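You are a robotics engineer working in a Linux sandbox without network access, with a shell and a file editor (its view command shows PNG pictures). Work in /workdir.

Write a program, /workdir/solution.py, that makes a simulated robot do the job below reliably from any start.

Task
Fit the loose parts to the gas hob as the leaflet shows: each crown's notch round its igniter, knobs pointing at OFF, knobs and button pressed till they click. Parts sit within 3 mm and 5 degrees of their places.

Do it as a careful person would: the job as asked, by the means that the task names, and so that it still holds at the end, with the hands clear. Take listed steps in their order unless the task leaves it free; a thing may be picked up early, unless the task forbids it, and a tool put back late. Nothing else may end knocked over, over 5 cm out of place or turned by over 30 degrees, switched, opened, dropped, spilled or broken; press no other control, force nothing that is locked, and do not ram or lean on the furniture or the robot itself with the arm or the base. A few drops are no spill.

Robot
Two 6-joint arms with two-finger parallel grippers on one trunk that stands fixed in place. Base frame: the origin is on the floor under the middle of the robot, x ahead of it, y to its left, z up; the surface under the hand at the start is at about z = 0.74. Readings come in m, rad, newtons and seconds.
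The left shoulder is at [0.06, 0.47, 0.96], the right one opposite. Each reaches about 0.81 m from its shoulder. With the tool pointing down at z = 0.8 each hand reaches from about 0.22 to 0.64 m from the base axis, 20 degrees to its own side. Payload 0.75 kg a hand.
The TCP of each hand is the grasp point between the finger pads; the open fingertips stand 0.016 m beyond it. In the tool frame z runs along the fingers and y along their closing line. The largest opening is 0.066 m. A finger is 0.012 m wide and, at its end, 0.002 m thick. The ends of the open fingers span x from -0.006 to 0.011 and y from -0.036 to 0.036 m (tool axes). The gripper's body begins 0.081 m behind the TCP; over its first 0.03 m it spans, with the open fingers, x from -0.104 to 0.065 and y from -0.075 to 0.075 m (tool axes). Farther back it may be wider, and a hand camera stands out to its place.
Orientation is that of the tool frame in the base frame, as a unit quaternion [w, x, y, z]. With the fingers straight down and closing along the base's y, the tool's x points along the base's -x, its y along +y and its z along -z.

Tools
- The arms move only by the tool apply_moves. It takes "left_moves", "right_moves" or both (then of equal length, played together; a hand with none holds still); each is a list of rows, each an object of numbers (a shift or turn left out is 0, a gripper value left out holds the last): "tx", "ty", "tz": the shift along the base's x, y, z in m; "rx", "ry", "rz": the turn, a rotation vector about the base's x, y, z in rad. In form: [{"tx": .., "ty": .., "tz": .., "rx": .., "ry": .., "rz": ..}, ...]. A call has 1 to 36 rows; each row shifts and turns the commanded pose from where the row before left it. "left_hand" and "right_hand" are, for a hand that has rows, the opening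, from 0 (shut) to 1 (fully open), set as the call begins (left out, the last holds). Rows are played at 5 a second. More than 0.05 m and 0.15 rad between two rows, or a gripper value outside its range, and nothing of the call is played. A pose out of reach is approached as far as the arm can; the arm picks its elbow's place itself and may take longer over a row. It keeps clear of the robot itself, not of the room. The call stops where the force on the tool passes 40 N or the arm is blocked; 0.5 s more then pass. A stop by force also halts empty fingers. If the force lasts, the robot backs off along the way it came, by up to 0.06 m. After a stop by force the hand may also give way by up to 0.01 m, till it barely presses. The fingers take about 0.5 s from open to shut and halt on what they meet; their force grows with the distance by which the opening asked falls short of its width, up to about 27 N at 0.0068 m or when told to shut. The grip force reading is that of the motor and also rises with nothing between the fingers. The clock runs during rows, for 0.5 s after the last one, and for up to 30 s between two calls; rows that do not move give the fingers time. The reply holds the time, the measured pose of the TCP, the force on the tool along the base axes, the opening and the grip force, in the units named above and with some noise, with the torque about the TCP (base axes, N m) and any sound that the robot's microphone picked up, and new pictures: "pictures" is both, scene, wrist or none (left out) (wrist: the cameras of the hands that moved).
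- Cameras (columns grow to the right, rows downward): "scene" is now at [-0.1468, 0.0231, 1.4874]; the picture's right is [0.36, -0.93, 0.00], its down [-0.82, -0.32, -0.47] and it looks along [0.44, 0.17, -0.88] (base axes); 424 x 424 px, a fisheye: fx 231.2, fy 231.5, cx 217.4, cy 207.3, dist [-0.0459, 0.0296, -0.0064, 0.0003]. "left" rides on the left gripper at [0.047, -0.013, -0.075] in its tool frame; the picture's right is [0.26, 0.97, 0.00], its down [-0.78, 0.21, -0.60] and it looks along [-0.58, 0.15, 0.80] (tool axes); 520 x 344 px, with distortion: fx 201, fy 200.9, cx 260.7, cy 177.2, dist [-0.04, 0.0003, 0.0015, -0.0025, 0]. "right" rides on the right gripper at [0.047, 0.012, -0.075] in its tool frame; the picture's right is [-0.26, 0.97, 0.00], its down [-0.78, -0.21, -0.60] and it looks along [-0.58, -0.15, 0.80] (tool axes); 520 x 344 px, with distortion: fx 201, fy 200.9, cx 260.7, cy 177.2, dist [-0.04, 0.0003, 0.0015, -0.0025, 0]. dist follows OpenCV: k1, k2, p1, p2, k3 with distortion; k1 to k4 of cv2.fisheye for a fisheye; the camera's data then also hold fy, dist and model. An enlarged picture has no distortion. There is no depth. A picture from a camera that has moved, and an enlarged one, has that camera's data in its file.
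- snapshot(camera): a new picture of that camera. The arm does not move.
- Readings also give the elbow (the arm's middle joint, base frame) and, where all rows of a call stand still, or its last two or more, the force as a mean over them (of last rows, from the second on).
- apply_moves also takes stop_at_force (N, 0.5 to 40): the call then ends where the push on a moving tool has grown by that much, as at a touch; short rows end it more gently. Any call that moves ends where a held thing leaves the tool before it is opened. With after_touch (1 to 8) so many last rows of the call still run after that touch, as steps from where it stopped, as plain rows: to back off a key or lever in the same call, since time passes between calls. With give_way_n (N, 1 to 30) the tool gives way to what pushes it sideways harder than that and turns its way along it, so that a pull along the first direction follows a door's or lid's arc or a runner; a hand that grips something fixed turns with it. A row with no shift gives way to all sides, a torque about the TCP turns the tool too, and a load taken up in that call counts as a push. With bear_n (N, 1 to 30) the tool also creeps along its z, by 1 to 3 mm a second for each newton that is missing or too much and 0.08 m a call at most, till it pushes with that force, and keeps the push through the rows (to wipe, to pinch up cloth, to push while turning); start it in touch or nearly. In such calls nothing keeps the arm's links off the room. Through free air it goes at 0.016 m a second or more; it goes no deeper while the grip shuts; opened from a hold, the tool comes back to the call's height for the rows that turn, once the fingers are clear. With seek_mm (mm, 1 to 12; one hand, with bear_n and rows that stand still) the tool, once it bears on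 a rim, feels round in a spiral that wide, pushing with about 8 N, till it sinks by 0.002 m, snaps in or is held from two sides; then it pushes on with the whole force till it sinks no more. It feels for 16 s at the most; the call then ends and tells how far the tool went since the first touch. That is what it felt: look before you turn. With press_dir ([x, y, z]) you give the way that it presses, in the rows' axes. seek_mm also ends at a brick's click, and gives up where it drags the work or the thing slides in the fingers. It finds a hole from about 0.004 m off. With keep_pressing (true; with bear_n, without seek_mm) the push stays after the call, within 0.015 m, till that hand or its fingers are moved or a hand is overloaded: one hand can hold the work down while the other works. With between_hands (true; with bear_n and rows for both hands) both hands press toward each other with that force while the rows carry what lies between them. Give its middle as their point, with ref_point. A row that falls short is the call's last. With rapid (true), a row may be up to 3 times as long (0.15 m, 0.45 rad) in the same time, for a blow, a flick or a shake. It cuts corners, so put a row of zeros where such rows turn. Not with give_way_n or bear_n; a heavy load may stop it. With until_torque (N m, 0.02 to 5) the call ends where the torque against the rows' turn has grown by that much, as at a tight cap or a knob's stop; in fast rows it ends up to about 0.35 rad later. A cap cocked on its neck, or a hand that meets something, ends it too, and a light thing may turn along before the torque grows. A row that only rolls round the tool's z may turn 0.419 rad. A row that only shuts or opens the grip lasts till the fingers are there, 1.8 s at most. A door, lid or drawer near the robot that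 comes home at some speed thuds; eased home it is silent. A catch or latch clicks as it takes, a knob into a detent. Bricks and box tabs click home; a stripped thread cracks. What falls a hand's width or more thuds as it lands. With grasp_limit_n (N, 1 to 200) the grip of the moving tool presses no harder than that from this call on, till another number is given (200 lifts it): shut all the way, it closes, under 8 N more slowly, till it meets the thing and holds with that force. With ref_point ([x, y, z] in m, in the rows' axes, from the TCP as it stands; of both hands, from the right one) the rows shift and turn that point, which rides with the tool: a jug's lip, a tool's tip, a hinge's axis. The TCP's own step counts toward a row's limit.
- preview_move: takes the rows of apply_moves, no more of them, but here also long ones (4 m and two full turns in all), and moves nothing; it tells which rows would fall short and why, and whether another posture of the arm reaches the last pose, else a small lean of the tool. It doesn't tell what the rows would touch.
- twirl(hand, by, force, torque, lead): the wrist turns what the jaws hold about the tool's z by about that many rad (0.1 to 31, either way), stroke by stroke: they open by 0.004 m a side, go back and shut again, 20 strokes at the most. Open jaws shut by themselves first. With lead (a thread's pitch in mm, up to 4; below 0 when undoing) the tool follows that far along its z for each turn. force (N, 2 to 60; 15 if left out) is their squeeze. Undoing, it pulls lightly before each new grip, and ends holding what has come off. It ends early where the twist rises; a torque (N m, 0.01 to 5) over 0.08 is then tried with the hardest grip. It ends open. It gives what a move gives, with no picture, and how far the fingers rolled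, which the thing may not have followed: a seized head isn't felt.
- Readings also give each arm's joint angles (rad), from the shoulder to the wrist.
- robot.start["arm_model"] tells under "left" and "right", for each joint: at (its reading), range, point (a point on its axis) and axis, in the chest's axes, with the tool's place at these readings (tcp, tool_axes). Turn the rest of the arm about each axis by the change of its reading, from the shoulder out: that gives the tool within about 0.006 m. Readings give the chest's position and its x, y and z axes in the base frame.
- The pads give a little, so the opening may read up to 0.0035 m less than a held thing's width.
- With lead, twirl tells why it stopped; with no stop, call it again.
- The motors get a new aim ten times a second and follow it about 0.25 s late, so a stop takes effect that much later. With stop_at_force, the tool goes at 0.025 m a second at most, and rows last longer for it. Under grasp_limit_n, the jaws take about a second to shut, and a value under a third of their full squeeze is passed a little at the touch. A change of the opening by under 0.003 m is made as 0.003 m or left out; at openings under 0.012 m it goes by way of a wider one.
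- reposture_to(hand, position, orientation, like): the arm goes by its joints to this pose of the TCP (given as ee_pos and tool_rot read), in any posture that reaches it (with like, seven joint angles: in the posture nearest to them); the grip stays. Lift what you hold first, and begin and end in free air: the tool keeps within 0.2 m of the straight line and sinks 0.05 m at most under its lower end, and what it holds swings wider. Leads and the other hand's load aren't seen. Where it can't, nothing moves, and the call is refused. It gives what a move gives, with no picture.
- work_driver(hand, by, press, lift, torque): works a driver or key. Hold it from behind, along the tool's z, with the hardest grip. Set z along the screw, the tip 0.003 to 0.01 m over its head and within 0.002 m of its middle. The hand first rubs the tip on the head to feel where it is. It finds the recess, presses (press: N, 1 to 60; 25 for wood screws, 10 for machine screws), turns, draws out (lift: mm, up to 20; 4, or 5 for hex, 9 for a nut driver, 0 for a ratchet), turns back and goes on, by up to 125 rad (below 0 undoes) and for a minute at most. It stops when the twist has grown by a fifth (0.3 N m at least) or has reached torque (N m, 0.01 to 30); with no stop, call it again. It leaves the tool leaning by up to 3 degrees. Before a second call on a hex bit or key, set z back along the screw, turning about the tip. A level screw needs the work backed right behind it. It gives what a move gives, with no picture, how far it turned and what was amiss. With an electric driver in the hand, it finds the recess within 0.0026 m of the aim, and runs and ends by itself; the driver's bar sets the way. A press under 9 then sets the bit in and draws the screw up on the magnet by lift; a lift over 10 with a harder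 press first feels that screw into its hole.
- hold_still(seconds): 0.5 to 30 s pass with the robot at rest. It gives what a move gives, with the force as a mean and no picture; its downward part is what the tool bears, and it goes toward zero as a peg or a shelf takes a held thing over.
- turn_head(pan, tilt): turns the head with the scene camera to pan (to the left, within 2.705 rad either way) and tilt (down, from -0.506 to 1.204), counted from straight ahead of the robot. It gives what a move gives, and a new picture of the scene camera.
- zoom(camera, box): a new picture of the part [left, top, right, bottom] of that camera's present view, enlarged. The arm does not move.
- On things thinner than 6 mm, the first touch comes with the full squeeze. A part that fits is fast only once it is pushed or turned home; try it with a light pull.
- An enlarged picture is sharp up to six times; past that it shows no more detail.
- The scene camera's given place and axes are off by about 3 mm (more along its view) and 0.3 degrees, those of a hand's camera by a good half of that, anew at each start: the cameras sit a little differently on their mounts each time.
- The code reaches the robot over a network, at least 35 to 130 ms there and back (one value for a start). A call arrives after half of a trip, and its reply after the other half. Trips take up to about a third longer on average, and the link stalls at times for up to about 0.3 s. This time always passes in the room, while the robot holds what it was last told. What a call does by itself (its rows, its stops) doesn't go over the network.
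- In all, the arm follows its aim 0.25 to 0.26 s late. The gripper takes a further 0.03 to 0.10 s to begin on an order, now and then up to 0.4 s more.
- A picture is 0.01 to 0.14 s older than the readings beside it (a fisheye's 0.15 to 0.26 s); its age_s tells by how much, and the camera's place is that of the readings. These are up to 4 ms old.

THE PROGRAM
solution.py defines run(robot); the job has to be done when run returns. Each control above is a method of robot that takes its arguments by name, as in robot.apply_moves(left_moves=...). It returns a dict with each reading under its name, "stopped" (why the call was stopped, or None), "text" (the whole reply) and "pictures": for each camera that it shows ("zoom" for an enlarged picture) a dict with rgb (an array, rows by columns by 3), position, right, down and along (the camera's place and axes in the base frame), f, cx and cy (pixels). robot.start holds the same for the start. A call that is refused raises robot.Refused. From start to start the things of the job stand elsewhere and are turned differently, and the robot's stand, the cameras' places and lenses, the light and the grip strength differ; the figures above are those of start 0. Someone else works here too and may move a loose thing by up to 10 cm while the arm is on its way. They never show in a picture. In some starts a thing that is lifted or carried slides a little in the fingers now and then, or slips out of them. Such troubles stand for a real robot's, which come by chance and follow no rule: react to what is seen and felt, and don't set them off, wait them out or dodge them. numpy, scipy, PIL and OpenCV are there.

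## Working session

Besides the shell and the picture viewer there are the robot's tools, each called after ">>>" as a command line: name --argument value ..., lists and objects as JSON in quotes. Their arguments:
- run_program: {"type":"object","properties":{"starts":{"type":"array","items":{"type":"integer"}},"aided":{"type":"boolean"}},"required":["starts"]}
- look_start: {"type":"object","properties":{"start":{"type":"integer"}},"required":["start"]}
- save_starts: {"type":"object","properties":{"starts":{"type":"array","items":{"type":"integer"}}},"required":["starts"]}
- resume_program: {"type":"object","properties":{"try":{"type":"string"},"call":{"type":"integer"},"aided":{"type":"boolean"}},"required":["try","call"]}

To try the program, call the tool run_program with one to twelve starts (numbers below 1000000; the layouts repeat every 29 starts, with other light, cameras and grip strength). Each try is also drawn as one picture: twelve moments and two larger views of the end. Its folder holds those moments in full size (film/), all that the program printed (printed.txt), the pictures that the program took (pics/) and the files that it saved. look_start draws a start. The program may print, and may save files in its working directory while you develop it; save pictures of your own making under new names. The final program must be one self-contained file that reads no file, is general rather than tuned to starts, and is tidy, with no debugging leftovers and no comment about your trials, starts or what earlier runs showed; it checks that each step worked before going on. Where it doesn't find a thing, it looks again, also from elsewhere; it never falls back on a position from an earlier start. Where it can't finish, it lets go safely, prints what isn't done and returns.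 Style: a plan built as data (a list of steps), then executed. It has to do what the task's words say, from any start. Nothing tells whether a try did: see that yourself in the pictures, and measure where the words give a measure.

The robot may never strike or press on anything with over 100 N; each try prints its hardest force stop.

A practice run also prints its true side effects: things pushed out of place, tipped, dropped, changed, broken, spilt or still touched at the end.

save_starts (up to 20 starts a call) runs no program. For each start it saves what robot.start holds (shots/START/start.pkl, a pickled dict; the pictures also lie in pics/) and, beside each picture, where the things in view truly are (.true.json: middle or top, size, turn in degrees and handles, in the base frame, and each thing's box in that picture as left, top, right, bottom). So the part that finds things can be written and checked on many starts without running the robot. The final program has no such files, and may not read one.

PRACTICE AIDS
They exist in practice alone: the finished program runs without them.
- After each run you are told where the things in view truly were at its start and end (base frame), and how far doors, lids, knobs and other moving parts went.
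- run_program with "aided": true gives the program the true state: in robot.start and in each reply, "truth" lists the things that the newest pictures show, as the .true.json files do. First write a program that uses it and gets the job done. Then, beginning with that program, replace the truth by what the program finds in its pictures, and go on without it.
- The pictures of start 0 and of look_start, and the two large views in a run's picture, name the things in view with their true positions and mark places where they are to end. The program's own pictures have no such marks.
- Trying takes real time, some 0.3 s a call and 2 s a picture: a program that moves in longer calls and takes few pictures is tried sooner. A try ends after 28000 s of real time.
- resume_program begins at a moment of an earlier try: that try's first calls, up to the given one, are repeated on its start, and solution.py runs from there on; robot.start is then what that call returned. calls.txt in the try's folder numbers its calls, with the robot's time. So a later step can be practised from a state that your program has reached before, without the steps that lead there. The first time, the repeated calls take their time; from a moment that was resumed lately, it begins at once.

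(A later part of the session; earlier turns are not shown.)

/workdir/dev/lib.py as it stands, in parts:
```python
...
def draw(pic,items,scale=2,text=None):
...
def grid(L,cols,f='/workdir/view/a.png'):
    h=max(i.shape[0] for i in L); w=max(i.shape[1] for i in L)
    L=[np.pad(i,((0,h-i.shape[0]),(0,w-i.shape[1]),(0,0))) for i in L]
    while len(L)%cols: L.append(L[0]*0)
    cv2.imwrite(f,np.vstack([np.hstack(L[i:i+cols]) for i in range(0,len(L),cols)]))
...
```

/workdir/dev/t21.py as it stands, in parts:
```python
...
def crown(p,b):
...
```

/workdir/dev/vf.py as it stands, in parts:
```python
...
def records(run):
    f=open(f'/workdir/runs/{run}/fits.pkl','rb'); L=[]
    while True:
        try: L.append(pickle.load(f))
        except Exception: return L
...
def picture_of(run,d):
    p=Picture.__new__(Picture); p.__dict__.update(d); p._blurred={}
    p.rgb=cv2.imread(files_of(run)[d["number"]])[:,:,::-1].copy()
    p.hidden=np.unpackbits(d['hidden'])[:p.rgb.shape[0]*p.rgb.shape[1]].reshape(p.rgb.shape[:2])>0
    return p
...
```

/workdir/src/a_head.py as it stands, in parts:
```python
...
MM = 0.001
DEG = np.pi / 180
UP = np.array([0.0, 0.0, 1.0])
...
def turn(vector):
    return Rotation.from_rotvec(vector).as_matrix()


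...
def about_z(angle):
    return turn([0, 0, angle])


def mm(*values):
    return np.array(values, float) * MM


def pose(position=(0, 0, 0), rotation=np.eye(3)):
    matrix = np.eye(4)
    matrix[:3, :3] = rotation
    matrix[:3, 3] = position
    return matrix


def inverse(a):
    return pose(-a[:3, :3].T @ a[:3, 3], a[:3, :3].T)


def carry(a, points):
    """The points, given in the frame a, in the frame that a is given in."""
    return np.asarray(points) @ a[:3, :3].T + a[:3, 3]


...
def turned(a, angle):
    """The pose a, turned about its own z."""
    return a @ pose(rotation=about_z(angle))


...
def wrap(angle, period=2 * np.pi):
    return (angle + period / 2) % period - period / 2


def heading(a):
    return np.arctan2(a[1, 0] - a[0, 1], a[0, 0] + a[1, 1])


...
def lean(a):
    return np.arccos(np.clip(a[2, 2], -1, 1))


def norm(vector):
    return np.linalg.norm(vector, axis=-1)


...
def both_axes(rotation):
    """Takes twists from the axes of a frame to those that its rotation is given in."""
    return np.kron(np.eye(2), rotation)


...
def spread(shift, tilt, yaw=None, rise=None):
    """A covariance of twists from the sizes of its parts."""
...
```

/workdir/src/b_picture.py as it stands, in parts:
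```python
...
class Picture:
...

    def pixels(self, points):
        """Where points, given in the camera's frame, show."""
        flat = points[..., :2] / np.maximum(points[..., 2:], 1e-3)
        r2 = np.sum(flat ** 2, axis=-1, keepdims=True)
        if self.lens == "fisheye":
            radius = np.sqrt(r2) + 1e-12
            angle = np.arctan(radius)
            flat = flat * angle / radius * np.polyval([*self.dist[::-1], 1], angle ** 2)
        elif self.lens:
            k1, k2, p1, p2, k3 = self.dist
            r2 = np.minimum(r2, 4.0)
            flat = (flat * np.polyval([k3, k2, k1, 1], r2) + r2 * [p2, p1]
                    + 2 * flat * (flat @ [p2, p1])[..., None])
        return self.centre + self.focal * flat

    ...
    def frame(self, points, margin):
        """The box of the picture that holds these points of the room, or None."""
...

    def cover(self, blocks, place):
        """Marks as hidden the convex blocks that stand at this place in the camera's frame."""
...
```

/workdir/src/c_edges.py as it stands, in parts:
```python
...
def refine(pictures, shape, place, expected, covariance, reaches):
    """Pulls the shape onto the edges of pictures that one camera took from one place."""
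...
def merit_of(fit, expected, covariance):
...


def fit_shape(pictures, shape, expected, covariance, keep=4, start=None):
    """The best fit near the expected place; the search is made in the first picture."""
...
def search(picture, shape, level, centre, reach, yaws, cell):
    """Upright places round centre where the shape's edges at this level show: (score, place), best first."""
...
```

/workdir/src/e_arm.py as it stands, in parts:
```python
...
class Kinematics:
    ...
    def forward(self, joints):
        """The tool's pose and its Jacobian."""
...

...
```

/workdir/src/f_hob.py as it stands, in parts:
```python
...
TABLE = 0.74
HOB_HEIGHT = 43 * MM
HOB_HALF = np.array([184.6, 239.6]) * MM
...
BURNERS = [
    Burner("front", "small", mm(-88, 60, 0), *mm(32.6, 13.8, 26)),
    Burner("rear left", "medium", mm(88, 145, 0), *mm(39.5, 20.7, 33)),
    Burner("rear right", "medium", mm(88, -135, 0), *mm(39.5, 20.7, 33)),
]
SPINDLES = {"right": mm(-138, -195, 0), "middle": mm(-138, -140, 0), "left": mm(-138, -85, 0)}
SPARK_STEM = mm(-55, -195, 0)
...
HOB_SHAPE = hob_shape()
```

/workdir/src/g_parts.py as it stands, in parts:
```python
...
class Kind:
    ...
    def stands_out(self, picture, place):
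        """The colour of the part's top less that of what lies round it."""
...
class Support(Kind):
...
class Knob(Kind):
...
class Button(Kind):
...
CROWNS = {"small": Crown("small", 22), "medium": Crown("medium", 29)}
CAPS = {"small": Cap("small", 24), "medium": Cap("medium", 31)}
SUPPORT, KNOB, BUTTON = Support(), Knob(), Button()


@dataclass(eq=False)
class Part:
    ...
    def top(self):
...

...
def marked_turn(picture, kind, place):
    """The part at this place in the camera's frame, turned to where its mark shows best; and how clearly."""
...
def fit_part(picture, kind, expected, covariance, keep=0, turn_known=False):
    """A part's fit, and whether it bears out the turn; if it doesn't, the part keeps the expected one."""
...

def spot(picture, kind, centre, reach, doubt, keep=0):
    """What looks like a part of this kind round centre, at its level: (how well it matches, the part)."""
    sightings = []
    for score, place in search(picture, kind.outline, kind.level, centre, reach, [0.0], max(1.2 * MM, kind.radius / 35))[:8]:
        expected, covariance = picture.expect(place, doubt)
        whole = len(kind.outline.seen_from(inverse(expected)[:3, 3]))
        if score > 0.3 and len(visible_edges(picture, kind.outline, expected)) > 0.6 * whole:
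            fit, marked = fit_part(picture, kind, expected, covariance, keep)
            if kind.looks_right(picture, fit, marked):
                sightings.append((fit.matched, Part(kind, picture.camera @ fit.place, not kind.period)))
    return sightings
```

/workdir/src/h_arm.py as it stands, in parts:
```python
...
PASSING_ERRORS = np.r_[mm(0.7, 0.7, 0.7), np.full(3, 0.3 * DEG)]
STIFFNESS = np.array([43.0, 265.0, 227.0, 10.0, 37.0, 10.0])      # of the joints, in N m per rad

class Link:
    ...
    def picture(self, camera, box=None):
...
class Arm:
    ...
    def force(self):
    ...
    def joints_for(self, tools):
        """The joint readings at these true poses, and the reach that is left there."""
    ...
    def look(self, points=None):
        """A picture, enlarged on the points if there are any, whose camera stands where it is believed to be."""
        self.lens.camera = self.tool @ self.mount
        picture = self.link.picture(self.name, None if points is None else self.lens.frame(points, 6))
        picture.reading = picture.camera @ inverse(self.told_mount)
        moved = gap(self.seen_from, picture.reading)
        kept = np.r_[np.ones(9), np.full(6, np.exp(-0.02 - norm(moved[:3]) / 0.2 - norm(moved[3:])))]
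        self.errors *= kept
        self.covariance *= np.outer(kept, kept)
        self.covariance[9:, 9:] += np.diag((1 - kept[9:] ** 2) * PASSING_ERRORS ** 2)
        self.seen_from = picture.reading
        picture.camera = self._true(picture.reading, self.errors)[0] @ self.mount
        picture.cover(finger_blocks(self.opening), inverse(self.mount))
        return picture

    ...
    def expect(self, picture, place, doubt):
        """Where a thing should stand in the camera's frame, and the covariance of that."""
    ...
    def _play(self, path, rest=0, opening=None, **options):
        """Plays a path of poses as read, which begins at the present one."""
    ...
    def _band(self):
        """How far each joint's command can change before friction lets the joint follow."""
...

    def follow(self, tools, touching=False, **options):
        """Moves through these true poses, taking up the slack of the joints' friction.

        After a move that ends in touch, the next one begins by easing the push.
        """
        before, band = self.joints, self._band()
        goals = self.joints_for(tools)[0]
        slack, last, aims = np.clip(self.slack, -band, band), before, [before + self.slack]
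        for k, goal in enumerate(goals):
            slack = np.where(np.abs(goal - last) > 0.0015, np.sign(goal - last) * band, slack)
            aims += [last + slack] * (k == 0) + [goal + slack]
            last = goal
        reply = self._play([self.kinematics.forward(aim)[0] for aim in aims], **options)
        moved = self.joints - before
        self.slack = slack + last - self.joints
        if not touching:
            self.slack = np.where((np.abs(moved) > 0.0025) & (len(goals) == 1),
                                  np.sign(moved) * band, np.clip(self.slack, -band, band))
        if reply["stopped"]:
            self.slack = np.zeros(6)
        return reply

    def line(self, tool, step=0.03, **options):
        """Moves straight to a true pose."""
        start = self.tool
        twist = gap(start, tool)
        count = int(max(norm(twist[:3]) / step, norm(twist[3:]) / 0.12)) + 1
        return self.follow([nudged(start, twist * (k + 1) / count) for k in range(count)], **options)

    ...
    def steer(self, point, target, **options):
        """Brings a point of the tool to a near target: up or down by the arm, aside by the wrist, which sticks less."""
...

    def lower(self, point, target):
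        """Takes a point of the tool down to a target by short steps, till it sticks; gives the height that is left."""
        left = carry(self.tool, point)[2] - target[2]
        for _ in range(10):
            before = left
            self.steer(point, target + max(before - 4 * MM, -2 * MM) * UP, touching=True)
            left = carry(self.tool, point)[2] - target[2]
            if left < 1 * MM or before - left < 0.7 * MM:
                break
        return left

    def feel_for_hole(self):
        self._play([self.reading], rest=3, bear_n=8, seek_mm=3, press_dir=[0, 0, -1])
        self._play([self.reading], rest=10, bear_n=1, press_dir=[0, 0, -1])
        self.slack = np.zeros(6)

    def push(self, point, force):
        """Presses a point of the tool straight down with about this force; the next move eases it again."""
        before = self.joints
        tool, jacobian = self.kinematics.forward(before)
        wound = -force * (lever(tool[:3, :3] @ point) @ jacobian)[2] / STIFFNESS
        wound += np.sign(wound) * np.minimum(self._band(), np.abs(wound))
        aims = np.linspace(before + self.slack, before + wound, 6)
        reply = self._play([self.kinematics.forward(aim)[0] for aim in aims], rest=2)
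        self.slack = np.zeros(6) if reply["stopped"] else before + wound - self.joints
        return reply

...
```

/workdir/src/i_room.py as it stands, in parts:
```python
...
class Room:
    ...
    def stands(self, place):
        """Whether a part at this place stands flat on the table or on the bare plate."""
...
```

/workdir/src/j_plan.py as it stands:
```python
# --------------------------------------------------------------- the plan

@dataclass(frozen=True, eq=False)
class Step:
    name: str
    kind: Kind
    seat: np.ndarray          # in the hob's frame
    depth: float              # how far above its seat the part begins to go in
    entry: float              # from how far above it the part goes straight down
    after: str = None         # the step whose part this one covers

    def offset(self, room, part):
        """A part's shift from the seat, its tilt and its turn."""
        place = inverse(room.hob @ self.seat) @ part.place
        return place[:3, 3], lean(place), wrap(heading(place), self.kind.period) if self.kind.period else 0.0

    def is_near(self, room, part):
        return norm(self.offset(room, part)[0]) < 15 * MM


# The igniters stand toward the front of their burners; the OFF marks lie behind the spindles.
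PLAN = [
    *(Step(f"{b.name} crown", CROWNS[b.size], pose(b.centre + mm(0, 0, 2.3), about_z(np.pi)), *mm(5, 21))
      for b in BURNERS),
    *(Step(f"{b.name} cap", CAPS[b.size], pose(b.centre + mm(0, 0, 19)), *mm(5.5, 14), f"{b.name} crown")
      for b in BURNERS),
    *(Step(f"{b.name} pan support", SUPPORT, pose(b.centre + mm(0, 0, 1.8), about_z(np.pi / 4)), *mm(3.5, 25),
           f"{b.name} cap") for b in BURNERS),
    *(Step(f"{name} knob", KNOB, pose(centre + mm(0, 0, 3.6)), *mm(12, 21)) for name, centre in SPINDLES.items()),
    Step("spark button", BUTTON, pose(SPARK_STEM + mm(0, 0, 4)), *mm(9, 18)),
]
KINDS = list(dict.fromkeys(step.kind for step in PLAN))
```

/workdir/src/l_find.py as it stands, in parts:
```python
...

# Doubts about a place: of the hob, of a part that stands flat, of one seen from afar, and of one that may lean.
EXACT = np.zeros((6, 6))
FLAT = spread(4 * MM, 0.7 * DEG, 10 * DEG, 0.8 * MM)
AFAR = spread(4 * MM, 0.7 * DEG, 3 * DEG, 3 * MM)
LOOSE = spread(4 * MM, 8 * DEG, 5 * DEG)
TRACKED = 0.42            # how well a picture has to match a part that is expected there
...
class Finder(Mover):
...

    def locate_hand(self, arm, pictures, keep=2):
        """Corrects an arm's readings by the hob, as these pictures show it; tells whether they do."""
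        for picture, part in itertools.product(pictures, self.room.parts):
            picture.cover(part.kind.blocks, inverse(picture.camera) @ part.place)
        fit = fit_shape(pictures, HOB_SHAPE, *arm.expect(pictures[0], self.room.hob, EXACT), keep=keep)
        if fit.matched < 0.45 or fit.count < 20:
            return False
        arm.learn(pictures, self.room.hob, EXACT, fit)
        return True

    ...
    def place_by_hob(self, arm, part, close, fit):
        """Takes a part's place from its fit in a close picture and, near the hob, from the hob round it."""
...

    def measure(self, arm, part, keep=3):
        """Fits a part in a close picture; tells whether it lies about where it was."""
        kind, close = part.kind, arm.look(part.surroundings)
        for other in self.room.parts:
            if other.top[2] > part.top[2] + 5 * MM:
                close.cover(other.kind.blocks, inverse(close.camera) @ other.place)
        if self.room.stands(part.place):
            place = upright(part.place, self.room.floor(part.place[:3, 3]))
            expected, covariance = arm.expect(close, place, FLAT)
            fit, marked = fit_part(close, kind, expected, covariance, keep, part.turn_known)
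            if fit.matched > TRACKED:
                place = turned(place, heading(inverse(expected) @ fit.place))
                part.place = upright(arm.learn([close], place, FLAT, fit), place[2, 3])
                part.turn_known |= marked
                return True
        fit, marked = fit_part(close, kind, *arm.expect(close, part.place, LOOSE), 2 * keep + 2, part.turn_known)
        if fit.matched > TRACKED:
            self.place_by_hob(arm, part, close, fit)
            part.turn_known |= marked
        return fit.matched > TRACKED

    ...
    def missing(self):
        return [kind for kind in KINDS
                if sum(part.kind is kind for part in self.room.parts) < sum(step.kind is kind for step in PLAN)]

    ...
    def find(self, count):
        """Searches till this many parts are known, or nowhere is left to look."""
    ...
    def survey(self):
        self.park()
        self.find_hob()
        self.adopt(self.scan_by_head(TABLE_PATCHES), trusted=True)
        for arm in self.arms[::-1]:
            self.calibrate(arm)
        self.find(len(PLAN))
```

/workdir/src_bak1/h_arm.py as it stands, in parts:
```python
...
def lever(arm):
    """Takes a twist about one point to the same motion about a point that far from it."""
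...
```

View /workdir/view/a.png

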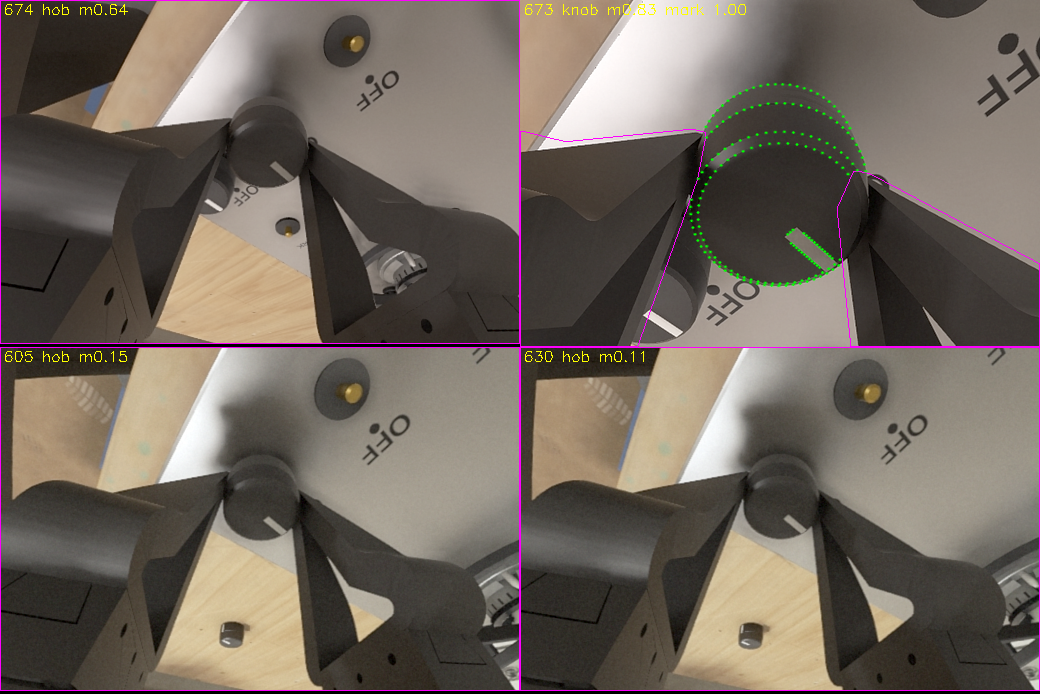

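```bash
cd /workdir && cp -r src src_bak2 && python3 - <<'EOF'
import re
def sub(f,a,b,n=1):
    s=open(f).read(); assert s.count(a)>=1,(f,a); open(f,'w').write(s.replace(a,b) if n==0 else s.replace(a,b,n))
sub('src/b_picture.py','''        flat = points[..., :2] / np.maximum(points[..., 2:], 1e-3)
''','''        flat = points[..., :2] / np.maximum(points[..., 2:], norm(points[..., :2])[..., None] / self.widest + 1e-6)
''')
sub('src/b_picture.py','''            r2 = np.minimum(r2, 4.0)
''','')
sub('src/b_picture.py','''    def pixels(self, points):
        """Where points, given in the camera's frame, show."""
''','''    def pixels(self, points):
        """Where points, given in the camera's frame, show; those far to the side stay just out of the picture."""
        widest = 20 if self.lens == "fisheye" else 2.4
''')
sub('src/b_picture.py','self.widest','widest')
sub('src/f_hob.py','HOB_HEIGHT = 43 * MM','HOB_HEIGHT = 45.5 * MM')
EOF
cat > dev/t26.py <<'EOF'
"""capped crown yaw from the cap CHECK pictures"""
exec(open('/workdir/dev/vf.py').read().split("if __name__")[0])
L=[]; E=[]
for run in sys.argv[1:]:
    R=records(run); calls=[(int(l.split()[0]),l.split('CHECK ')[1].split(' cap')[0]) for l in open(f'runs/{run}/log.txt') if re.search('CHECK.* cap ok',l)]
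    hob=[np.array(t['centre']) for r in R for t in r['truth'] if t['name']=='gas hob'][0]; o=''
    for n,name in calls[:6]:
        cap=[r for r in R if r['call']==n-1][-1]; h=[r for r in R if r['call']==n and r['shape']=='hob'][-1]
        b=[b for b in BURNERS if b.name==name][0]; P=picture_of(run,cap['pics'][0]); P.cover(CAPS[b.size].blocks,cap['place'])
        if P.hidden.all(): continue
        e=h['place']@pose(b.centre+mm(0,0,2.6),about_z(np.pi)); ax=both_axes(h['place'][:3,:3]); c=ax@spread(2*MM,0.7*DEG,4*DEG,1.5*MM)@ax.T
        f,marked=fit_part(P,CROWNS[b.size],e,c,3,True); mk=marked_turn(P,CROWNS[b.size],f.place)[1]
        t=min((t for t in cap['truth'] if 'crown' in t['name']),key=lambda t:norm((np.array(t['centre'])-hob)[:2]-b.centre[:2]))
        y=heading(inverse(e)@f.place)/DEG; E.append(y-t['yaw']-90)
        o+=' | %d m%.2f k%.2f y%.1f t%.0f'%(n,f.matched,mk,y,t['yaw']+90)
        if abs(E[-1])>1.8 or not marked: L.append(draw(P,[(CROWNS[b.size].shape,f.place,(0,255,0))],1,'%s %d'%(run,n)))
    print(run[4:],o)
print(np.mean(E),np.std(E),np.abs(E).max())
if L: grid(L[:6],3)
EOF
python3 dev/t26.py 017_start{1,3,5,6,7,8,10}
```

```text
start1  | 291 m0.57 k0.74 y-0.3 t0 | 358 m0.61 k0.76 y3.1 t3 | 426 m0.67 k0.57 y-5.7 t-6 | 1284 m0.63 k0.77 y-0.3 t0 | 1287 m0.68 k0.85 y3.1 t3 | 1290 m0.68 k0.61 y-5.7 t-6
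start3  | 225 m0.59 k0.61 y3.6 t4 | 262 m0.67 k0.58 y0.3 t0 | 325 m0.66 k0.80 y-0.4 t0 | 1540 m0.64 k0.66 y3.8 t4 | 1543 m0.72 k0.65 y0.4 t0 | 1546 m0.69 k0.81 y-0.3 t0
start5  | 235 m0.66 k0.75 y-0.1 t0 | 296 m0.60 k0.75 y0.0 t0 | 367 m0.63 k0.56 y6.7 t7 | 1297 m0.72 k0.78 y-0.1 t0 | 1300 m0.71 k0.78 y-0.1 t0 | 1303 m0.60 k0.70 y6.5 t7
start6  | 235 m0.64 k0.76 y0.2 t0 | 301 m0.63 k0.55 y-0.0 t0 | 369 m0.44 k0.44 y0.9 t-3 | 1213 m0.69 k0.75 y0.1 t0 | 1216 m0.69 k0.57 y-0.1 t0 | 1219 m0.61 k0.47 y-3.3 t-3
start7  | 287 m0.63 k0.77 y-1.1 t-1 | 347 m0.78 k0.82 y0.9 t1 | 404 m0.60 k0.36 y0.4 t0 | 775 m0.69 k0.82 y-1.2 t-1 | 778 m0.80 k0.84 y1.0 t1 | 782 m0.67 k0.18 y0.4 t0
start8  | 311 m0.61 k0.77 y-0.7 t-1 | 377 m0.64 k0.79 y-1.5 t-1 | 444 m0.55 k0.20 y-1.9 t-2 | 915 m0.67 k0.78 y-0.7 t-1 | 918 m0.69 k0.81 y-1.4 t-1 | 921 m0.39 k0.29 y2.0 t-2
start10  | 279 m0.63 k0.72 y-0.1 t0 | 362 m0.60 k0.47 y-0.2 t0 | 425 m0.46 k0.40 y0.1 t0 | 1637 m0.59 k0.75 y-0.2 t0 | 1640 m0.69 k0.63 y-0.2 t0 | 1643 m0.52 k0.54 y4.7 t0
0.25607532289408025 1.1280846162428546 4.722490972026861
```

View /workdir/view/a.png

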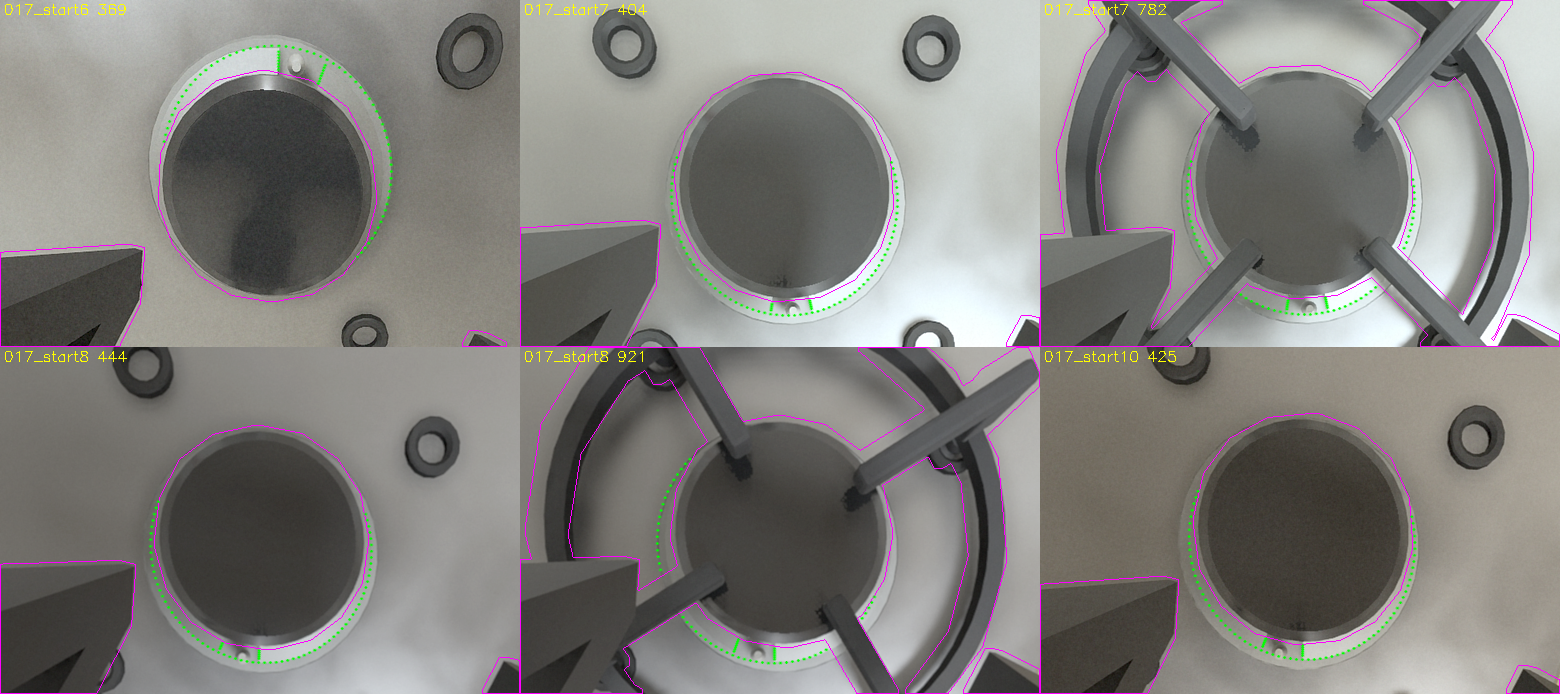

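```bash
cd /workdir && sed -e "s|e=h\['place'\]@pose(b.centre+mm(0,0,2.6),about_z(np.pi)); ax=both_axes(h\['place'\]\[:3,:3\]); c=ax@spread(2\*MM,0.7\*DEG,4\*DEG,1.5\*MM)@ax.T|e=h['place']@pose(b.centre+mm(0,0,2.6),about_z(np.pi)); ax=both_axes(h['place'][:3,:3]); c=ax@spread(float(os.environ['S'])*MM,0.3*DEG,4*DEG,0.7*MM)@ax.T; e[:3,3]=cap['place'][:3,3]-14.5*MM*e[:3,2] if os.environ['CAP']=='1' else e[:3,3]|" dev/t26.py > dev/t27.py; for cfg in "1 0.7" "0 0.8" ; do set -- $cfg; CAP=$1 S=$2 python3 dev/t27.py 017_start{1,3,5,6,7,8,10} | cut -c1-200| tail -5; done
```

```text
start6  | 235 m0.26 k0.64 y-0.1 t0 | 301 m0.63 k0.56 y-0.0 t0 | 369 m0.57 k0.39 y-3.2 t-3 | 1213 m0.29 k0.62 y0.2 t0 | 1216 m0.69 k0.57 y-0.1 t0 | 1219 m0.60 k0.47 y-3.3 t-3
start7  | 287 m0.54 k0.78 y-0.9 t-1 | 347 m0.77 k0.82 y0.9 t1 | 404 m0.60 k0.36 y0.4 t0 | 775 m0.43 k0.75 y1.0 t-1 | 778 m0.79 k0.84 y1.0 t1 | 782 m0.66 k0.18 y0.4 t0
start8  | 311 m0.18 k0.68 y-0.1 t-1 | 377 m0.63 k0.79 y-1.4 t-1 | 444 m0.55 k0.20 y-1.9 t-2 | 915 m0.29 k0.65 y21.5 t-1 | 918 m0.71 k0.81 y-1.3 t-1 | 921 m0.49 k0.26 y-1.9 t-2
start10  | 279 m0.62 k0.72 y-0.1 t0 | 362 m0.60 k0.47 y-0.1 t0 | 425 m0.46 k0.47 y0.0 t0 | 1637 m0.59 k0.75 y-0.1 t0 | 1640 m0.68 k0.63 y-0.2 t0 | 1643 m0.40 k0.45 y-0.1 t0
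0.5048182687158373 3.477111305721227 22.45139659965855
start6  | 235 m0.64 k0.76 y0.2 t0 | 301 m0.64 k0.55 y0.0 t0 | 369 m0.57 k0.39 y-3.2 t-3 | 1213 m0.69 k0.75 y0.1 t0 | 1216 m0.70 k0.57 y-0.0 t0 | 1219 m0.60 k0.47 y-3.3 t-3
start7  | 287 m0.57 k0.74 y-1.5 t-1 | 347 m0.78 k0.82 y0.9 t1 | 404 m0.60 k0.36 y0.3 t0 | 775 m0.62 k0.76 y-1.6 t-1 | 778 m0.79 k0.84 y1.0 t1 | 782 m0.67 k0.18 y0.4 t0
start8  | 311 m0.61 k0.77 y-0.7 t-1 | 377 m0.17 k0.58 y-2.5 t-1 | 444 m0.55 k0.20 y-1.9 t-2 | 915 m0.67 k0.78 y-0.7 t-1 | 918 m0.20 k0.72 y-2.4 t-1 | 921 m0.36 k0.32 y0.6 t-2
start10  | 279 m0.23 k0.47 y-0.9 t0 | 362 m0.53 k0.47 y-0.5 t0 | 425 m0.45 k0.40 y0.1 t0 | 1637 m0.23 k0.56 y0.2 t0 | 1640 m0.60 k0.57 y-0.5 t0 | 1643 m0.46 k0.44 y0.2 t0
-0.21889308837453636 0.751673229998245 2.641672835048567
```

```bash
cd /workdir && sed -i "s|o+=' . %d m%.2f k%.2f y%.1f t%.0f'%(n,f.matched,mk,y,t\['yaw'\]+90)|o+=' %s m%.2f e%.1f %s'%(b.size[0],f.matched,E[-1],''.join('%.1f,'%v for v in (inverse(e)@f.place)[:3,3]*1e3))|; s|0.3\*DEG,4\*DEG,0.7\*MM|0.5*DEG,4*DEG,1.5*MM|" dev/t27.py;  CAP=1 S=1.1 python3 dev/t27.py 017_start{1,3,5,6,7,8,10} | cut -c1-200
```

```text
start1  s m0.57 e-0.4 0.3,-0.0,0.4, m m0.61 e0.0 0.7,-0.1,0.2, m m0.67 e0.3 1.2,0.2,-0.6, s m0.63 e-0.3 0.2,0.0,0.3, m m0.68 e0.1 0.8,-0.2,0.1, m m0.68 e0.3 1.2,0.1,-0.5,
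start3  s m0.58 e-0.4 0.9,-0.3,0.2, m m0.66 e0.4 0.4,0.6,-0.0, m m0.66 e-0.4 0.5,0.4,-0.3, s m0.63 e-0.3 0.9,-0.3,0.4, m m0.72 e0.4 0.4,0.5,-0.0, m m0.69 e-0.3 0.6,0.3,-0.2,
start5  s m0.66 e-0.1 1.0,0.3,0.3, m m0.60 e0.0 1.1,0.3,-0.2, m m0.61 e-0.3 1.2,-0.5,-0.1, s m0.72 e-0.2 1.0,0.4,0.3, m m0.70 e-0.1 1.1,0.2,-0.1, m m0.59 e-0.6 1.2,-0.4,-0.2,
start6  s m0.61 e0.0 1.3,-0.3,0.3, m m0.64 e-0.0 0.3,-0.3,0.0, m m0.57 e-0.2 -0.0,-0.0,-0.1, s m0.68 e0.1 1.3,-0.3,0.3, m m0.69 e-0.1 0.2,-0.2,-0.0, m m0.60 e-0.3 0.0,-0.0,-0.1,
start7  s m0.63 e-0.1 0.8,0.8,0.4, m m0.78 e-0.1 0.7,-0.4,-0.2, m m0.60 e0.4 0.7,0.3,0.1, s m0.68 e-0.2 0.8,0.7,0.3, m m0.79 e0.0 0.8,-0.4,-0.2, m m0.66 e0.4 0.8,0.2,0.0,
start8  s m0.60 e0.2 1.4,0.2,0.5, m m0.64 e-0.4 0.3,0.4,-0.4, m m0.55 e0.1 0.5,0.1,0.3, s m0.66 e0.3 1.4,0.3,0.6, m m0.71 e-0.3 0.4,0.2,-0.1, m m0.49 e0.1 0.6,0.0,0.2,
start10  s m0.62 e-0.1 0.3,0.3,0.4, m m0.60 e-0.1 0.1,-0.1,0.0, m m0.46 e0.0 0.9,0.1,0.1, s m0.58 e-0.1 0.3,0.3,0.3, m m0.68 e-0.2 0.2,-0.2,-0.0, m m0.50 e0.0 0.9,-0.0,0.1,
-0.057049115754637454 0.2463010227458989 0.5528321197909776
```

```bash
cd /workdir && python3 - <<'EOF'
def sub(f,a,b,n=1):
    s=open(f).read(); assert s.count(a)>=1,(f,a); open(f,'w').write(s.replace(a,b) if n==0 else s.replace(a,b,n))
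sub('src/g_parts.py','''def spot(picture, kind,''','''def fit_under_cap(picture, kind, seat, cap_kind, cap):
    """The fit of a crown of which only the flange shows; its seat and its cap are given in the camera's frame."""
    picture.cover(cap_kind.blocks, cap)
    expected = pose(cap[:3, 3] - CAP_RISE * seat[:3, 2], seat[:3, :3])
    axes = both_axes(seat[:3, :3])
    covariance = axes @ spread(1.1 * MM, 0.5 * DEG, 6 * DEG, 1.5 * MM) @ axes.T
    fits = [refine([picture], kind.shape, turned(expected, angle), expected, covariance, (8, 5, 4, 3, 2, 2, 1.5, 1.5))
            for angle in np.arange(-8, 9, 2) * DEG]
    return max(fits, key=lambda fit: merit_of(fit, expected, covariance))


def spot(picture, kind,''')
sub('src/g_parts.py','''SUPPORT, KNOB, BUTTON = Support(), Knob(), Button()
''','''SUPPORT, KNOB, BUTTON = Support(), Knob(), Button()
CAP_RISE = 15 * MM        # from a crown's foot to that of its cap
''')
s=open('dev/t27.py').read()
s=s.replace("f,marked=fit_part(P,CROWNS[b.size],e,c,3,True)","f=fit_under_cap(P,CROWNS[b.size],turned(e,float(os.environ['T'])*DEG),CAPS[b.size],cap['place']); marked=True")
open('dev/t27.py','w').write(s)
EOF
for T in 0 5 -5; do T=$T CAP=1 S=1.1 python3 dev/t27.py 017_start{1,3,5,6,7,8,10} | tail -1; done;  T=0 CAP=1 S=1.1 python3 dev/t27.py 017_start{1,3,5,6,7,8,10} | sed -E 's/ [-0-9.,]+,//g'
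```

```text
-0.15525974876169255 0.7117394040476992 4.263332358497422
1.0374448991393588 3.419298124458791 14.645629476422485
-1.3115632925242318 3.5474688638231457 14.345565618124681
start1  s m0.54 e-0.6 m m0.61 e-0.0 m m0.67 e0.3 s m0.62 e-0.3 m m0.68 e0.1 m m0.67 e0.4
start3  s m0.57 e-0.5 m m0.67 e0.4 m m0.66 e-0.4 s m0.63 e-0.3 m m0.72 e0.4 m m0.69 e-0.3
start5  s m0.65 e-0.1 m m0.60 e0.0 m m0.61 e-0.5 s m0.71 e-0.2 m m0.69 e-0.1 m m0.43 e-4.3
start6  s m0.39 e-0.5 m m0.64 e-0.0 m m0.56 e-0.2 s m0.44 e0.2 m m0.69 e-0.1 m m0.61 e-0.3
start7  s m0.62 e-0.2 m m0.78 e-0.1 m m0.60 e0.4 s m0.62 e0.1 m m0.80 e0.0 m m0.66 e0.4
start8  s m0.59 e0.2 m m0.63 e-0.5 m m0.55 e0.1 s m0.43 e0.9 m m0.71 e-0.3 m m0.50 e0.1
start10  s m0.62 e-0.1 m m0.60 e-0.1 m m0.46 e0.0 s m0.59 e-0.1 m m0.70 e-0.1 m m0.50 e0.0
-0.15525974876169255 0.7117394040476992 4.263332358497422
```

```bash
cd /workdir && python3 - <<'EOF'
s=open('src/g_parts.py').read()
a=s.index("    covariance = axes @ spread(1.1 * MM"); b=s.index("def spot(")
s=s[:a]+'''    return fit_part(picture, kind, expected, axes @ spread(1.1 * MM, 0.5 * DEG, 4 * DEG, 1.5 * MM) @ axes.T, 8, True)[0]


'''+s[b:]
open('src/g_parts.py','w').write(s)
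EOF
for T in 0 5 -5 7 -7; do T=$T CAP=1 S=1.1 python3 dev/t27.py 017_start{1,3,5,6,7,8,10} | sed -E 's/ [-0-9.,]+,//g' | grep -oE 'm0\.[0-9]+ e-?([1-9][0-9]*\.[0-9])|^[-0-9].*' | tr '\n' ' '; echo; done
```

```text
-0.06755197504816192 0.2613944085939331 0.6338145125142489 
m0.50 e6.0 m0.54 e5.4 m0.57 e5.7 m0.51 e9.0 m0.43 e1.0 m0.48 e6.9 0.7187310484066526 2.236249747035647 9.037591051311438 
m0.35 e-2.1 m0.54 e-5.8 m0.57 e-5.6 m0.48 e-1.9 m0.38 e-1.4 m0.42 e-1.5 -0.5469964836288705 1.276421764642413 5.829116809938114 
m0.49 e10.9 m0.54 e5.5 m0.59 e8.2 m0.51 e9.1 m0.43 e1.0 m0.47 e9.3 m0.27 e6.7 1.11604175457498 3.018336296521857 10.882789526236152 
m0.34 e-1.2 m0.35 e-2.1 m0.54 e-7.6 m0.57 e-5.9 m0.50 e-5.0 m0.46 e-5.1 m0.27 e-6.9 -0.9022309476894085 1.9929753144284759 7.5929568365233 
```

```bash
cd /workdir && python3 - <<'EOF'
s=open('src/g_parts.py').read()
a=s.index("    return fit_part(picture, kind, expected, axes @ spread(1.1"); b=s.index("def spot(")
s=s[:a]+'''    covariance = axes @ spread(1.1 * MM, 0.5 * DEG, 8 * DEG, 1.5 * MM) @ axes.T
    place = fit_shape([picture], kind.outline, expected, covariance, 8).place
    place = turned(place, -heading(inverse(expected) @ place))
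    fits = [refine([picture], kind.shape, turned(place, angle), expected, covariance, (4, 3, 2, 1.5))
            for angle in np.arange(-7.5, 8, 1.5) * DEG]
    return max(fits, key=lambda fit: fit.count)


'''+s[b:]
open('src/g_parts.py','w').write(s)
s=open('dev/t27.py').read()
s=s.replace("turned(e,float(os.environ['T'])*DEG)","turned(e,(min((t for t in cap['truth'] if 'crown' in t['name']),key=lambda t:norm((np.array(t['centre'])-hob)[:2]-b.centre[:2]))['yaw']+90+float(os.environ['T']))*DEG)")
open('dev/t27.py','w').write(s)
EOF
for T in 0 4 -4 7 -7; do T=$T CAP=1 S=1.1 python3 dev/t27.py 017_start{1,3,5,6,7,8,10} | sed -E 's/ [-0-9.,]+,//g' | grep -oE 'm0\.[0-9]+ e-?([1-9][0-9]*\.[0-9])|^[-0-9].*' | tr '\n' ' '; echo; done
```

```text
m0.49 e-1.9 m0.37 e-1.1 -0.14673016130883912 0.4101995867562656 1.9010763269404691 
m0.49 e-1.9 -0.09917901838139966 0.37983411043331483 1.890870971492177 
m0.49 e-1.9 m0.38 e-1.2 -0.17036969171921476 0.4158472276654717 1.931435013148814 
-0.05886530799669032 0.2875403349434087 0.8752210932697011 
m0.48 e-1.9 m0.38 e-1.3 -0.18904906414199865 0.4184099404717503 1.9330035192814705 
```

```bash
cd /workdir && python3 - <<'EOF'
def sub(f,a,b,n=1):
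    s=open(f).read(); assert s.count(a)>=1,(f,a); open(f,'w').write(s.replace(a,b) if n==0 else s.replace(a,b,n))
def between(f,a,b,new):
    s=open(f).read(); i=s.index(a); j=s.index(b,i) if b else len(s); open(f,'w').write(s[:i]+new+s[j:])
H='src/h_arm.py'
sub(H,'''STIFFNESS =''','''READING_GRAIN = 0.4 * MM
STIFFNESS =''')
sub(H,'''        self.seen_from = picture.reading
''','''        self.covariance[9:12, 9:12] += np.eye(3) * READING_GRAIN ** 2 * (norm(moved[:3]) > 0.2 * MM)
        self.seen_from = picture.reading
''')
between(H,'    def follow(','    def line(','''    def follow(self, tools, pressing=False, **options):
        """Moves through these true poses, taking up the slack of the joints' friction.

        A pressing move adds to the push that the last one has left; any other begins by easing it.
        """
        before, band = self.joints, self._band()
        goals = self.joints_for(tools)[0]
        slack, last, aims = self.slack if pressing else np.clip(self.slack, -band, band), before, [before + self.slack]
        for k, goal in enumerate(goals):
            way = np.sign(goal - last)
            slack = np.where(np.abs(goal - last) > 0.0015, way * np.maximum(way * slack, band), slack)
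            aims += [last + slack] * (k == 0) + [goal + slack]
            last = goal
        reply = self._play([self.kinematics.forward(aim)[0] for aim in aims], **options)
        moved = self.joints - before
        self.slack = slack + last - self.joints
        if not pressing:
            self.slack = np.where((np.abs(moved) > 0.0025) & (len(goals) == 1),
                                  np.sign(moved) * band, np.clip(self.slack, -band, band))
        if reply["stopped"]:
            self.slack = np.zeros(6)
        return reply

''')
between(H,'    def lower(','        aims = np.linspace(before + self.slack','''    def lower(self, point, target):
        """Takes a point of the tool down to a target by short steps, till it sticks; gives the height that is left."""
        left, stalls = carry(self.tool, point)[2] - target[2], 0
        for _ in range(12):
            before = left
            self.steer(point, target + max(before - 3.5 * MM, -1.5 * MM) * UP, pressing=True)
            left = carry(self.tool, point)[2] - target[2]
            stalls = stalls + 1 + (self.force[2] > 7) if before - left < 0.8 * MM else 0
            if left < 1.2 * MM or stalls >= 2:
                break
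        return left

    def _lead(self, point, force):
        """How far the joints' commands lie beyond them while a point of the tool presses down with this force."""
        tool, jacobian = self.kinematics.forward(self.joints)
        wound = -force * (lever(tool[:3, :3] @ point) @ jacobian)[2] / STIFFNESS
        return wound + np.sign(wound) * np.minimum(self._band(), 3 * np.abs(wound))

    def feel_for_hole(self, point):
        self._play([self.reading], rest=3, bear_n=3, seek_mm=3, press_dir=[0, 0, -1])
        self.slack = self._lead(point, 3)

    def push(self, point, force):
        """Presses a point of the tool straight down with about this force; the next move eases it again."""
        before, wound = self.joints, self._lead(point, force)
''')
open('src/j_plan.py','w').write('''# --------------------------------------------------------------- the plan

@dataclass(frozen=True, eq=False)
class Step:
    name: str
    kind: Kind
    seat: np.ndarray          # in the hob's frame
    depth: float              # how far above its seat the part begins to go in
    entry: float              # from how far above it the part goes straight down
    play: float               # how far aside it may seem to lie
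    after: str = None         # the step whose part this one covers

    def offset(self, room, part):
        """A part's shift from the seat, its tilt and its turn."""
        place = inverse(room.hob @ self.seat) @ part.place
        return place[:3, 3], lean(place), wrap(heading(place), self.kind.period) if self.kind.period else 0.0

    def is_near(self, room, part):
        return norm(self.offset(room, part)[0]) < 15 * MM

    def covers(self, room):
        """The parts that have been put over this step's own."""
        return [part for part in room.parts
                if part.step and part.step.after == self.name and part.step.is_near(room, part)]


# The igniters stand toward the front of their burners; the OFF marks lie behind the spindles.
CROWN_STEPS = [Step(f"{b.name} crown", CROWNS[b.size], pose(b.centre + mm(0, 0, 2.6), about_z(np.pi)), *mm(5, 21, 2.6))
               for b in BURNERS]
CAP_STEPS = [Step(f"{b.name} cap", CAPS[b.size], pose(b.centre + mm(0, 0, 18)), *mm(6, 15, 2.6), f"{b.name} crown")
             for b in BURNERS]
LATER_STEPS = [
    *(Step(f"{b.name} pan support", SUPPORT, pose(b.centre + mm(0, 0, 2.5), about_z(np.pi / 4)), *mm(3.3, 25, 3.5),
           f"{b.name} cap") for b in BURNERS),
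    *(Step(f"{name} knob", KNOB, pose(centre + mm(0, 0, 3.3)), *mm(10.5, 20, 3.5)) for name, centre in SPINDLES.items()),
    Step("spark button", BUTTON, pose(SPARK_STEM + mm(0, 0, 3.7)), *mm(7.5, 17, 3.5)),
]
STEPS = CROWN_STEPS + CAP_STEPS + LATER_STEPS
KINDS = list(dict.fromkeys(step.kind for step in STEPS))

# A step that comes again is checked, and put right if need be. A jolt may turn a bare
# crown, so each is checked before and after its cap goes on; in the end all steps are.
PLAN = [
    *CROWN_STEPS,
    *(step for crown, cap in zip(CROWN_STEPS, CAP_STEPS) for step in (crown, cap, crown)),
    *LATER_STEPS,
    *STEPS,
]


''')
F='src/l_find.py'
sub(F,'for step in PLAN)]','for step in STEPS)]'); sub(F,'self.find(len(PLAN))','self.find(len(STEPS))')
sub(F,'''# Doubts about a place: of the hob, of a part that stands flat, of one seen from afar, and of one that may lean.
EXACT = np.zeros((6, 6))
''','''# Doubts about a place: of the hob, as a rule and at worst; of a part that stands flat, that is seen from afar, that may lean.
EXACT = np.zeros((6, 6))
JOLTED = spread(2 * MM, 0.2 * DEG, 0.6 * DEG)
''')
sub(F,'''        fit = fit_shape(pictures, HOB_SHAPE, *arm.expect(pictures[0], self.room.hob, EXACT), keep=keep)
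        if fit.matched < 0.45 or fit.count < 20:
''','''        fit = fit_shape(pictures, HOB_SHAPE, *arm.expect(pictures[0], self.room.hob, JOLTED), keep=keep)
        fit = refine(pictures, HOB_SHAPE, fit.place, *arm.expect(pictures[0], self.room.hob, EXACT), (2, 1.5))
        if fit.matched < 0.45 or fit.count < 12:
''')
sub(F,'def locate_hand(self, arm, pictures, keep=2)','def locate_hand(self, arm, pictures, keep=3)')
between(F,'    def measure(self','        if self.room.stands(part.place):','''    def close_look(self, arm, part):
        """An enlarged picture of a part, in which what stands higher is masked."""
        close = arm.look(part.surroundings)
        for other in self.room.parts:
            if other.top[2] > part.top[2] + 5 * MM:
                close.cover(other.kind.blocks, inverse(close.camera) @ other.place)
        return close

    def measure_capped(self, arm, crown, cap):
        close = self.close_look(arm, cap)
        over, _ = fit_part(close, cap.kind, *arm.expect(close, cap.place, LOOSE), 8)
        seat = inverse(close.camera) @ self.room.hob @ crown.step.seat
        fit = fit_under_cap(close, crown.kind, seat, cap.kind, over.place)
        if over.matched < TRACKED or fit.matched < TRACKED:
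            return False
        self.place_by_hob(arm, crown, close, fit)
        return True

    def measure(self, arm, part, keep=3):
        """Fits a part in a close picture; tells whether it lies about where it was."""
        for cap in part.step.covers(self.room) if part.step in CROWN_STEPS else []:
            return self.measure_capped(arm, part, cap)
        kind, close = part.kind, self.close_look(arm, part)
''')
EOF
cat > dev/t28.py <<'EOF'
"""colours of tracked buttons and caps"""
exec(open('/workdir/dev/vf.py').read().split("if __name__")[0])
V={}
for run in sys.argv[1:]:
    for r in records(run):
        if r['call']>1700: break
        if r['shape'] in('spark button','small cap','medium cap') and r['matched']>0.42 and 'spot' not in r['note']:
            k=[k for k in KINDS if k.name==r['shape']][0]; P=picture_of(run,r['pics'][0])
            if P.hidden.all(): continue
            V.setdefault(r['shape'][-3:],[]).append((*k.stands_out(P,r['place']),r['matched'],int(run.split('start')[1]),r['call']))
B=np.array(V['ton']); print(len(B)); print(B[np.argsort(B[:,2])][[0,5,10,15,18,20,22,24,26,28,30,35,50,-1]].round(2))
C=np.array(V['cap']); print(len(C)); print(C[np.argsort(-C[:,0])][:8].round(2))
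EOF
python3 dev/t28.py 017_start{1,3,5,6,7,8,10}
```

```text
70
[[  -1.1     0.04   -0.      0.6    10.   1309.  ]
 [  -0.75   -0.01    0.      0.51   10.   1291.  ]
 [  -0.71   -0.03    0.      0.64   10.   1297.  ]
 [  -0.7     0.2     0.11    0.81    1.   1272.  ]
 [  -0.62    0.21    0.11    0.87   10.   1260.  ]
 [  -0.66    0.22    0.11    0.79    1.   1262.  ]
 [  -0.78    0.27    0.15    0.83    8.    893.  ]
 [  -0.83    0.06    0.15    0.78    8.    889.  ]
 [  -0.85    0.37    0.2     0.87    3.   1518.  ]
 [  -0.71    0.4     0.2     0.9     3.   1527.  ]
 [  -0.87    0.4     0.2     0.87    5.   1279.  ]
 [  -0.07    0.13    0.23    0.95    5.   1260.  ]
 [  -0.29    0.3     0.29    0.47    3.   1497.  ]
 [  -0.47    0.36    0.34    0.65    1.   1245.  ]]
208
[[  0.26  -0.25   0.03   0.88   5.   195.  ]
 [  0.25  -0.25   0.03   0.9    5.   330.  ]
 [ -0.02  -0.26   0.04   0.78   6.   182.  ]
 [ -0.23  -0.25   0.04   0.74   6.   180.  ]
 [ -0.31  -0.22   0.02   0.83   3.   281.  ]
 [ -0.31  -0.23   0.02   0.86  10.   221.  ]
 [ -0.33  -0.26   0.02   0.84   3.   265.  ]
 [ -0.33  -0.25   0.02   0.82   3.   272.  ]]
```

```bash
cd /workdir && sed -i 's/\[\[0,5,10,15,18,20,22,24,26,28,30,35,50,-1\]\]/[9:16]/' dev/t28.py && python3 dev/t28.py 017_start{1,3,5,6,7,8,10} | head -8; grep -n "doesn't lie" runs/017_start{7,8}/log.txt; python3 dev/vf.py 017_start7 718 017_start8 794 017_start10 1291 1225 1228 1231
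```

```text
70
[[  -0.53   -0.03    0.      0.47   10.   1294.  ]
 [  -0.71   -0.03    0.      0.64   10.   1297.  ]
 [  -0.53   -0.03    0.01    0.47   10.   1282.  ]
 [  -0.45    0.15    0.06    0.89    7.    751.  ]
 [  -0.43    0.12    0.09    0.89    7.    755.  ]
 [  -0.38    0.19    0.09    0.85    7.    763.  ]
 [  -0.7     0.2     0.11    0.81    1.   1272.  ]]
runs/017_start7/log.txt:910: 718    TROUBLE the spark button doesn't lie in the fingers as it should
runs/017_start8/log.txt:944: 794    TROUBLE the knob doesn't lie in the fingers as it should
```

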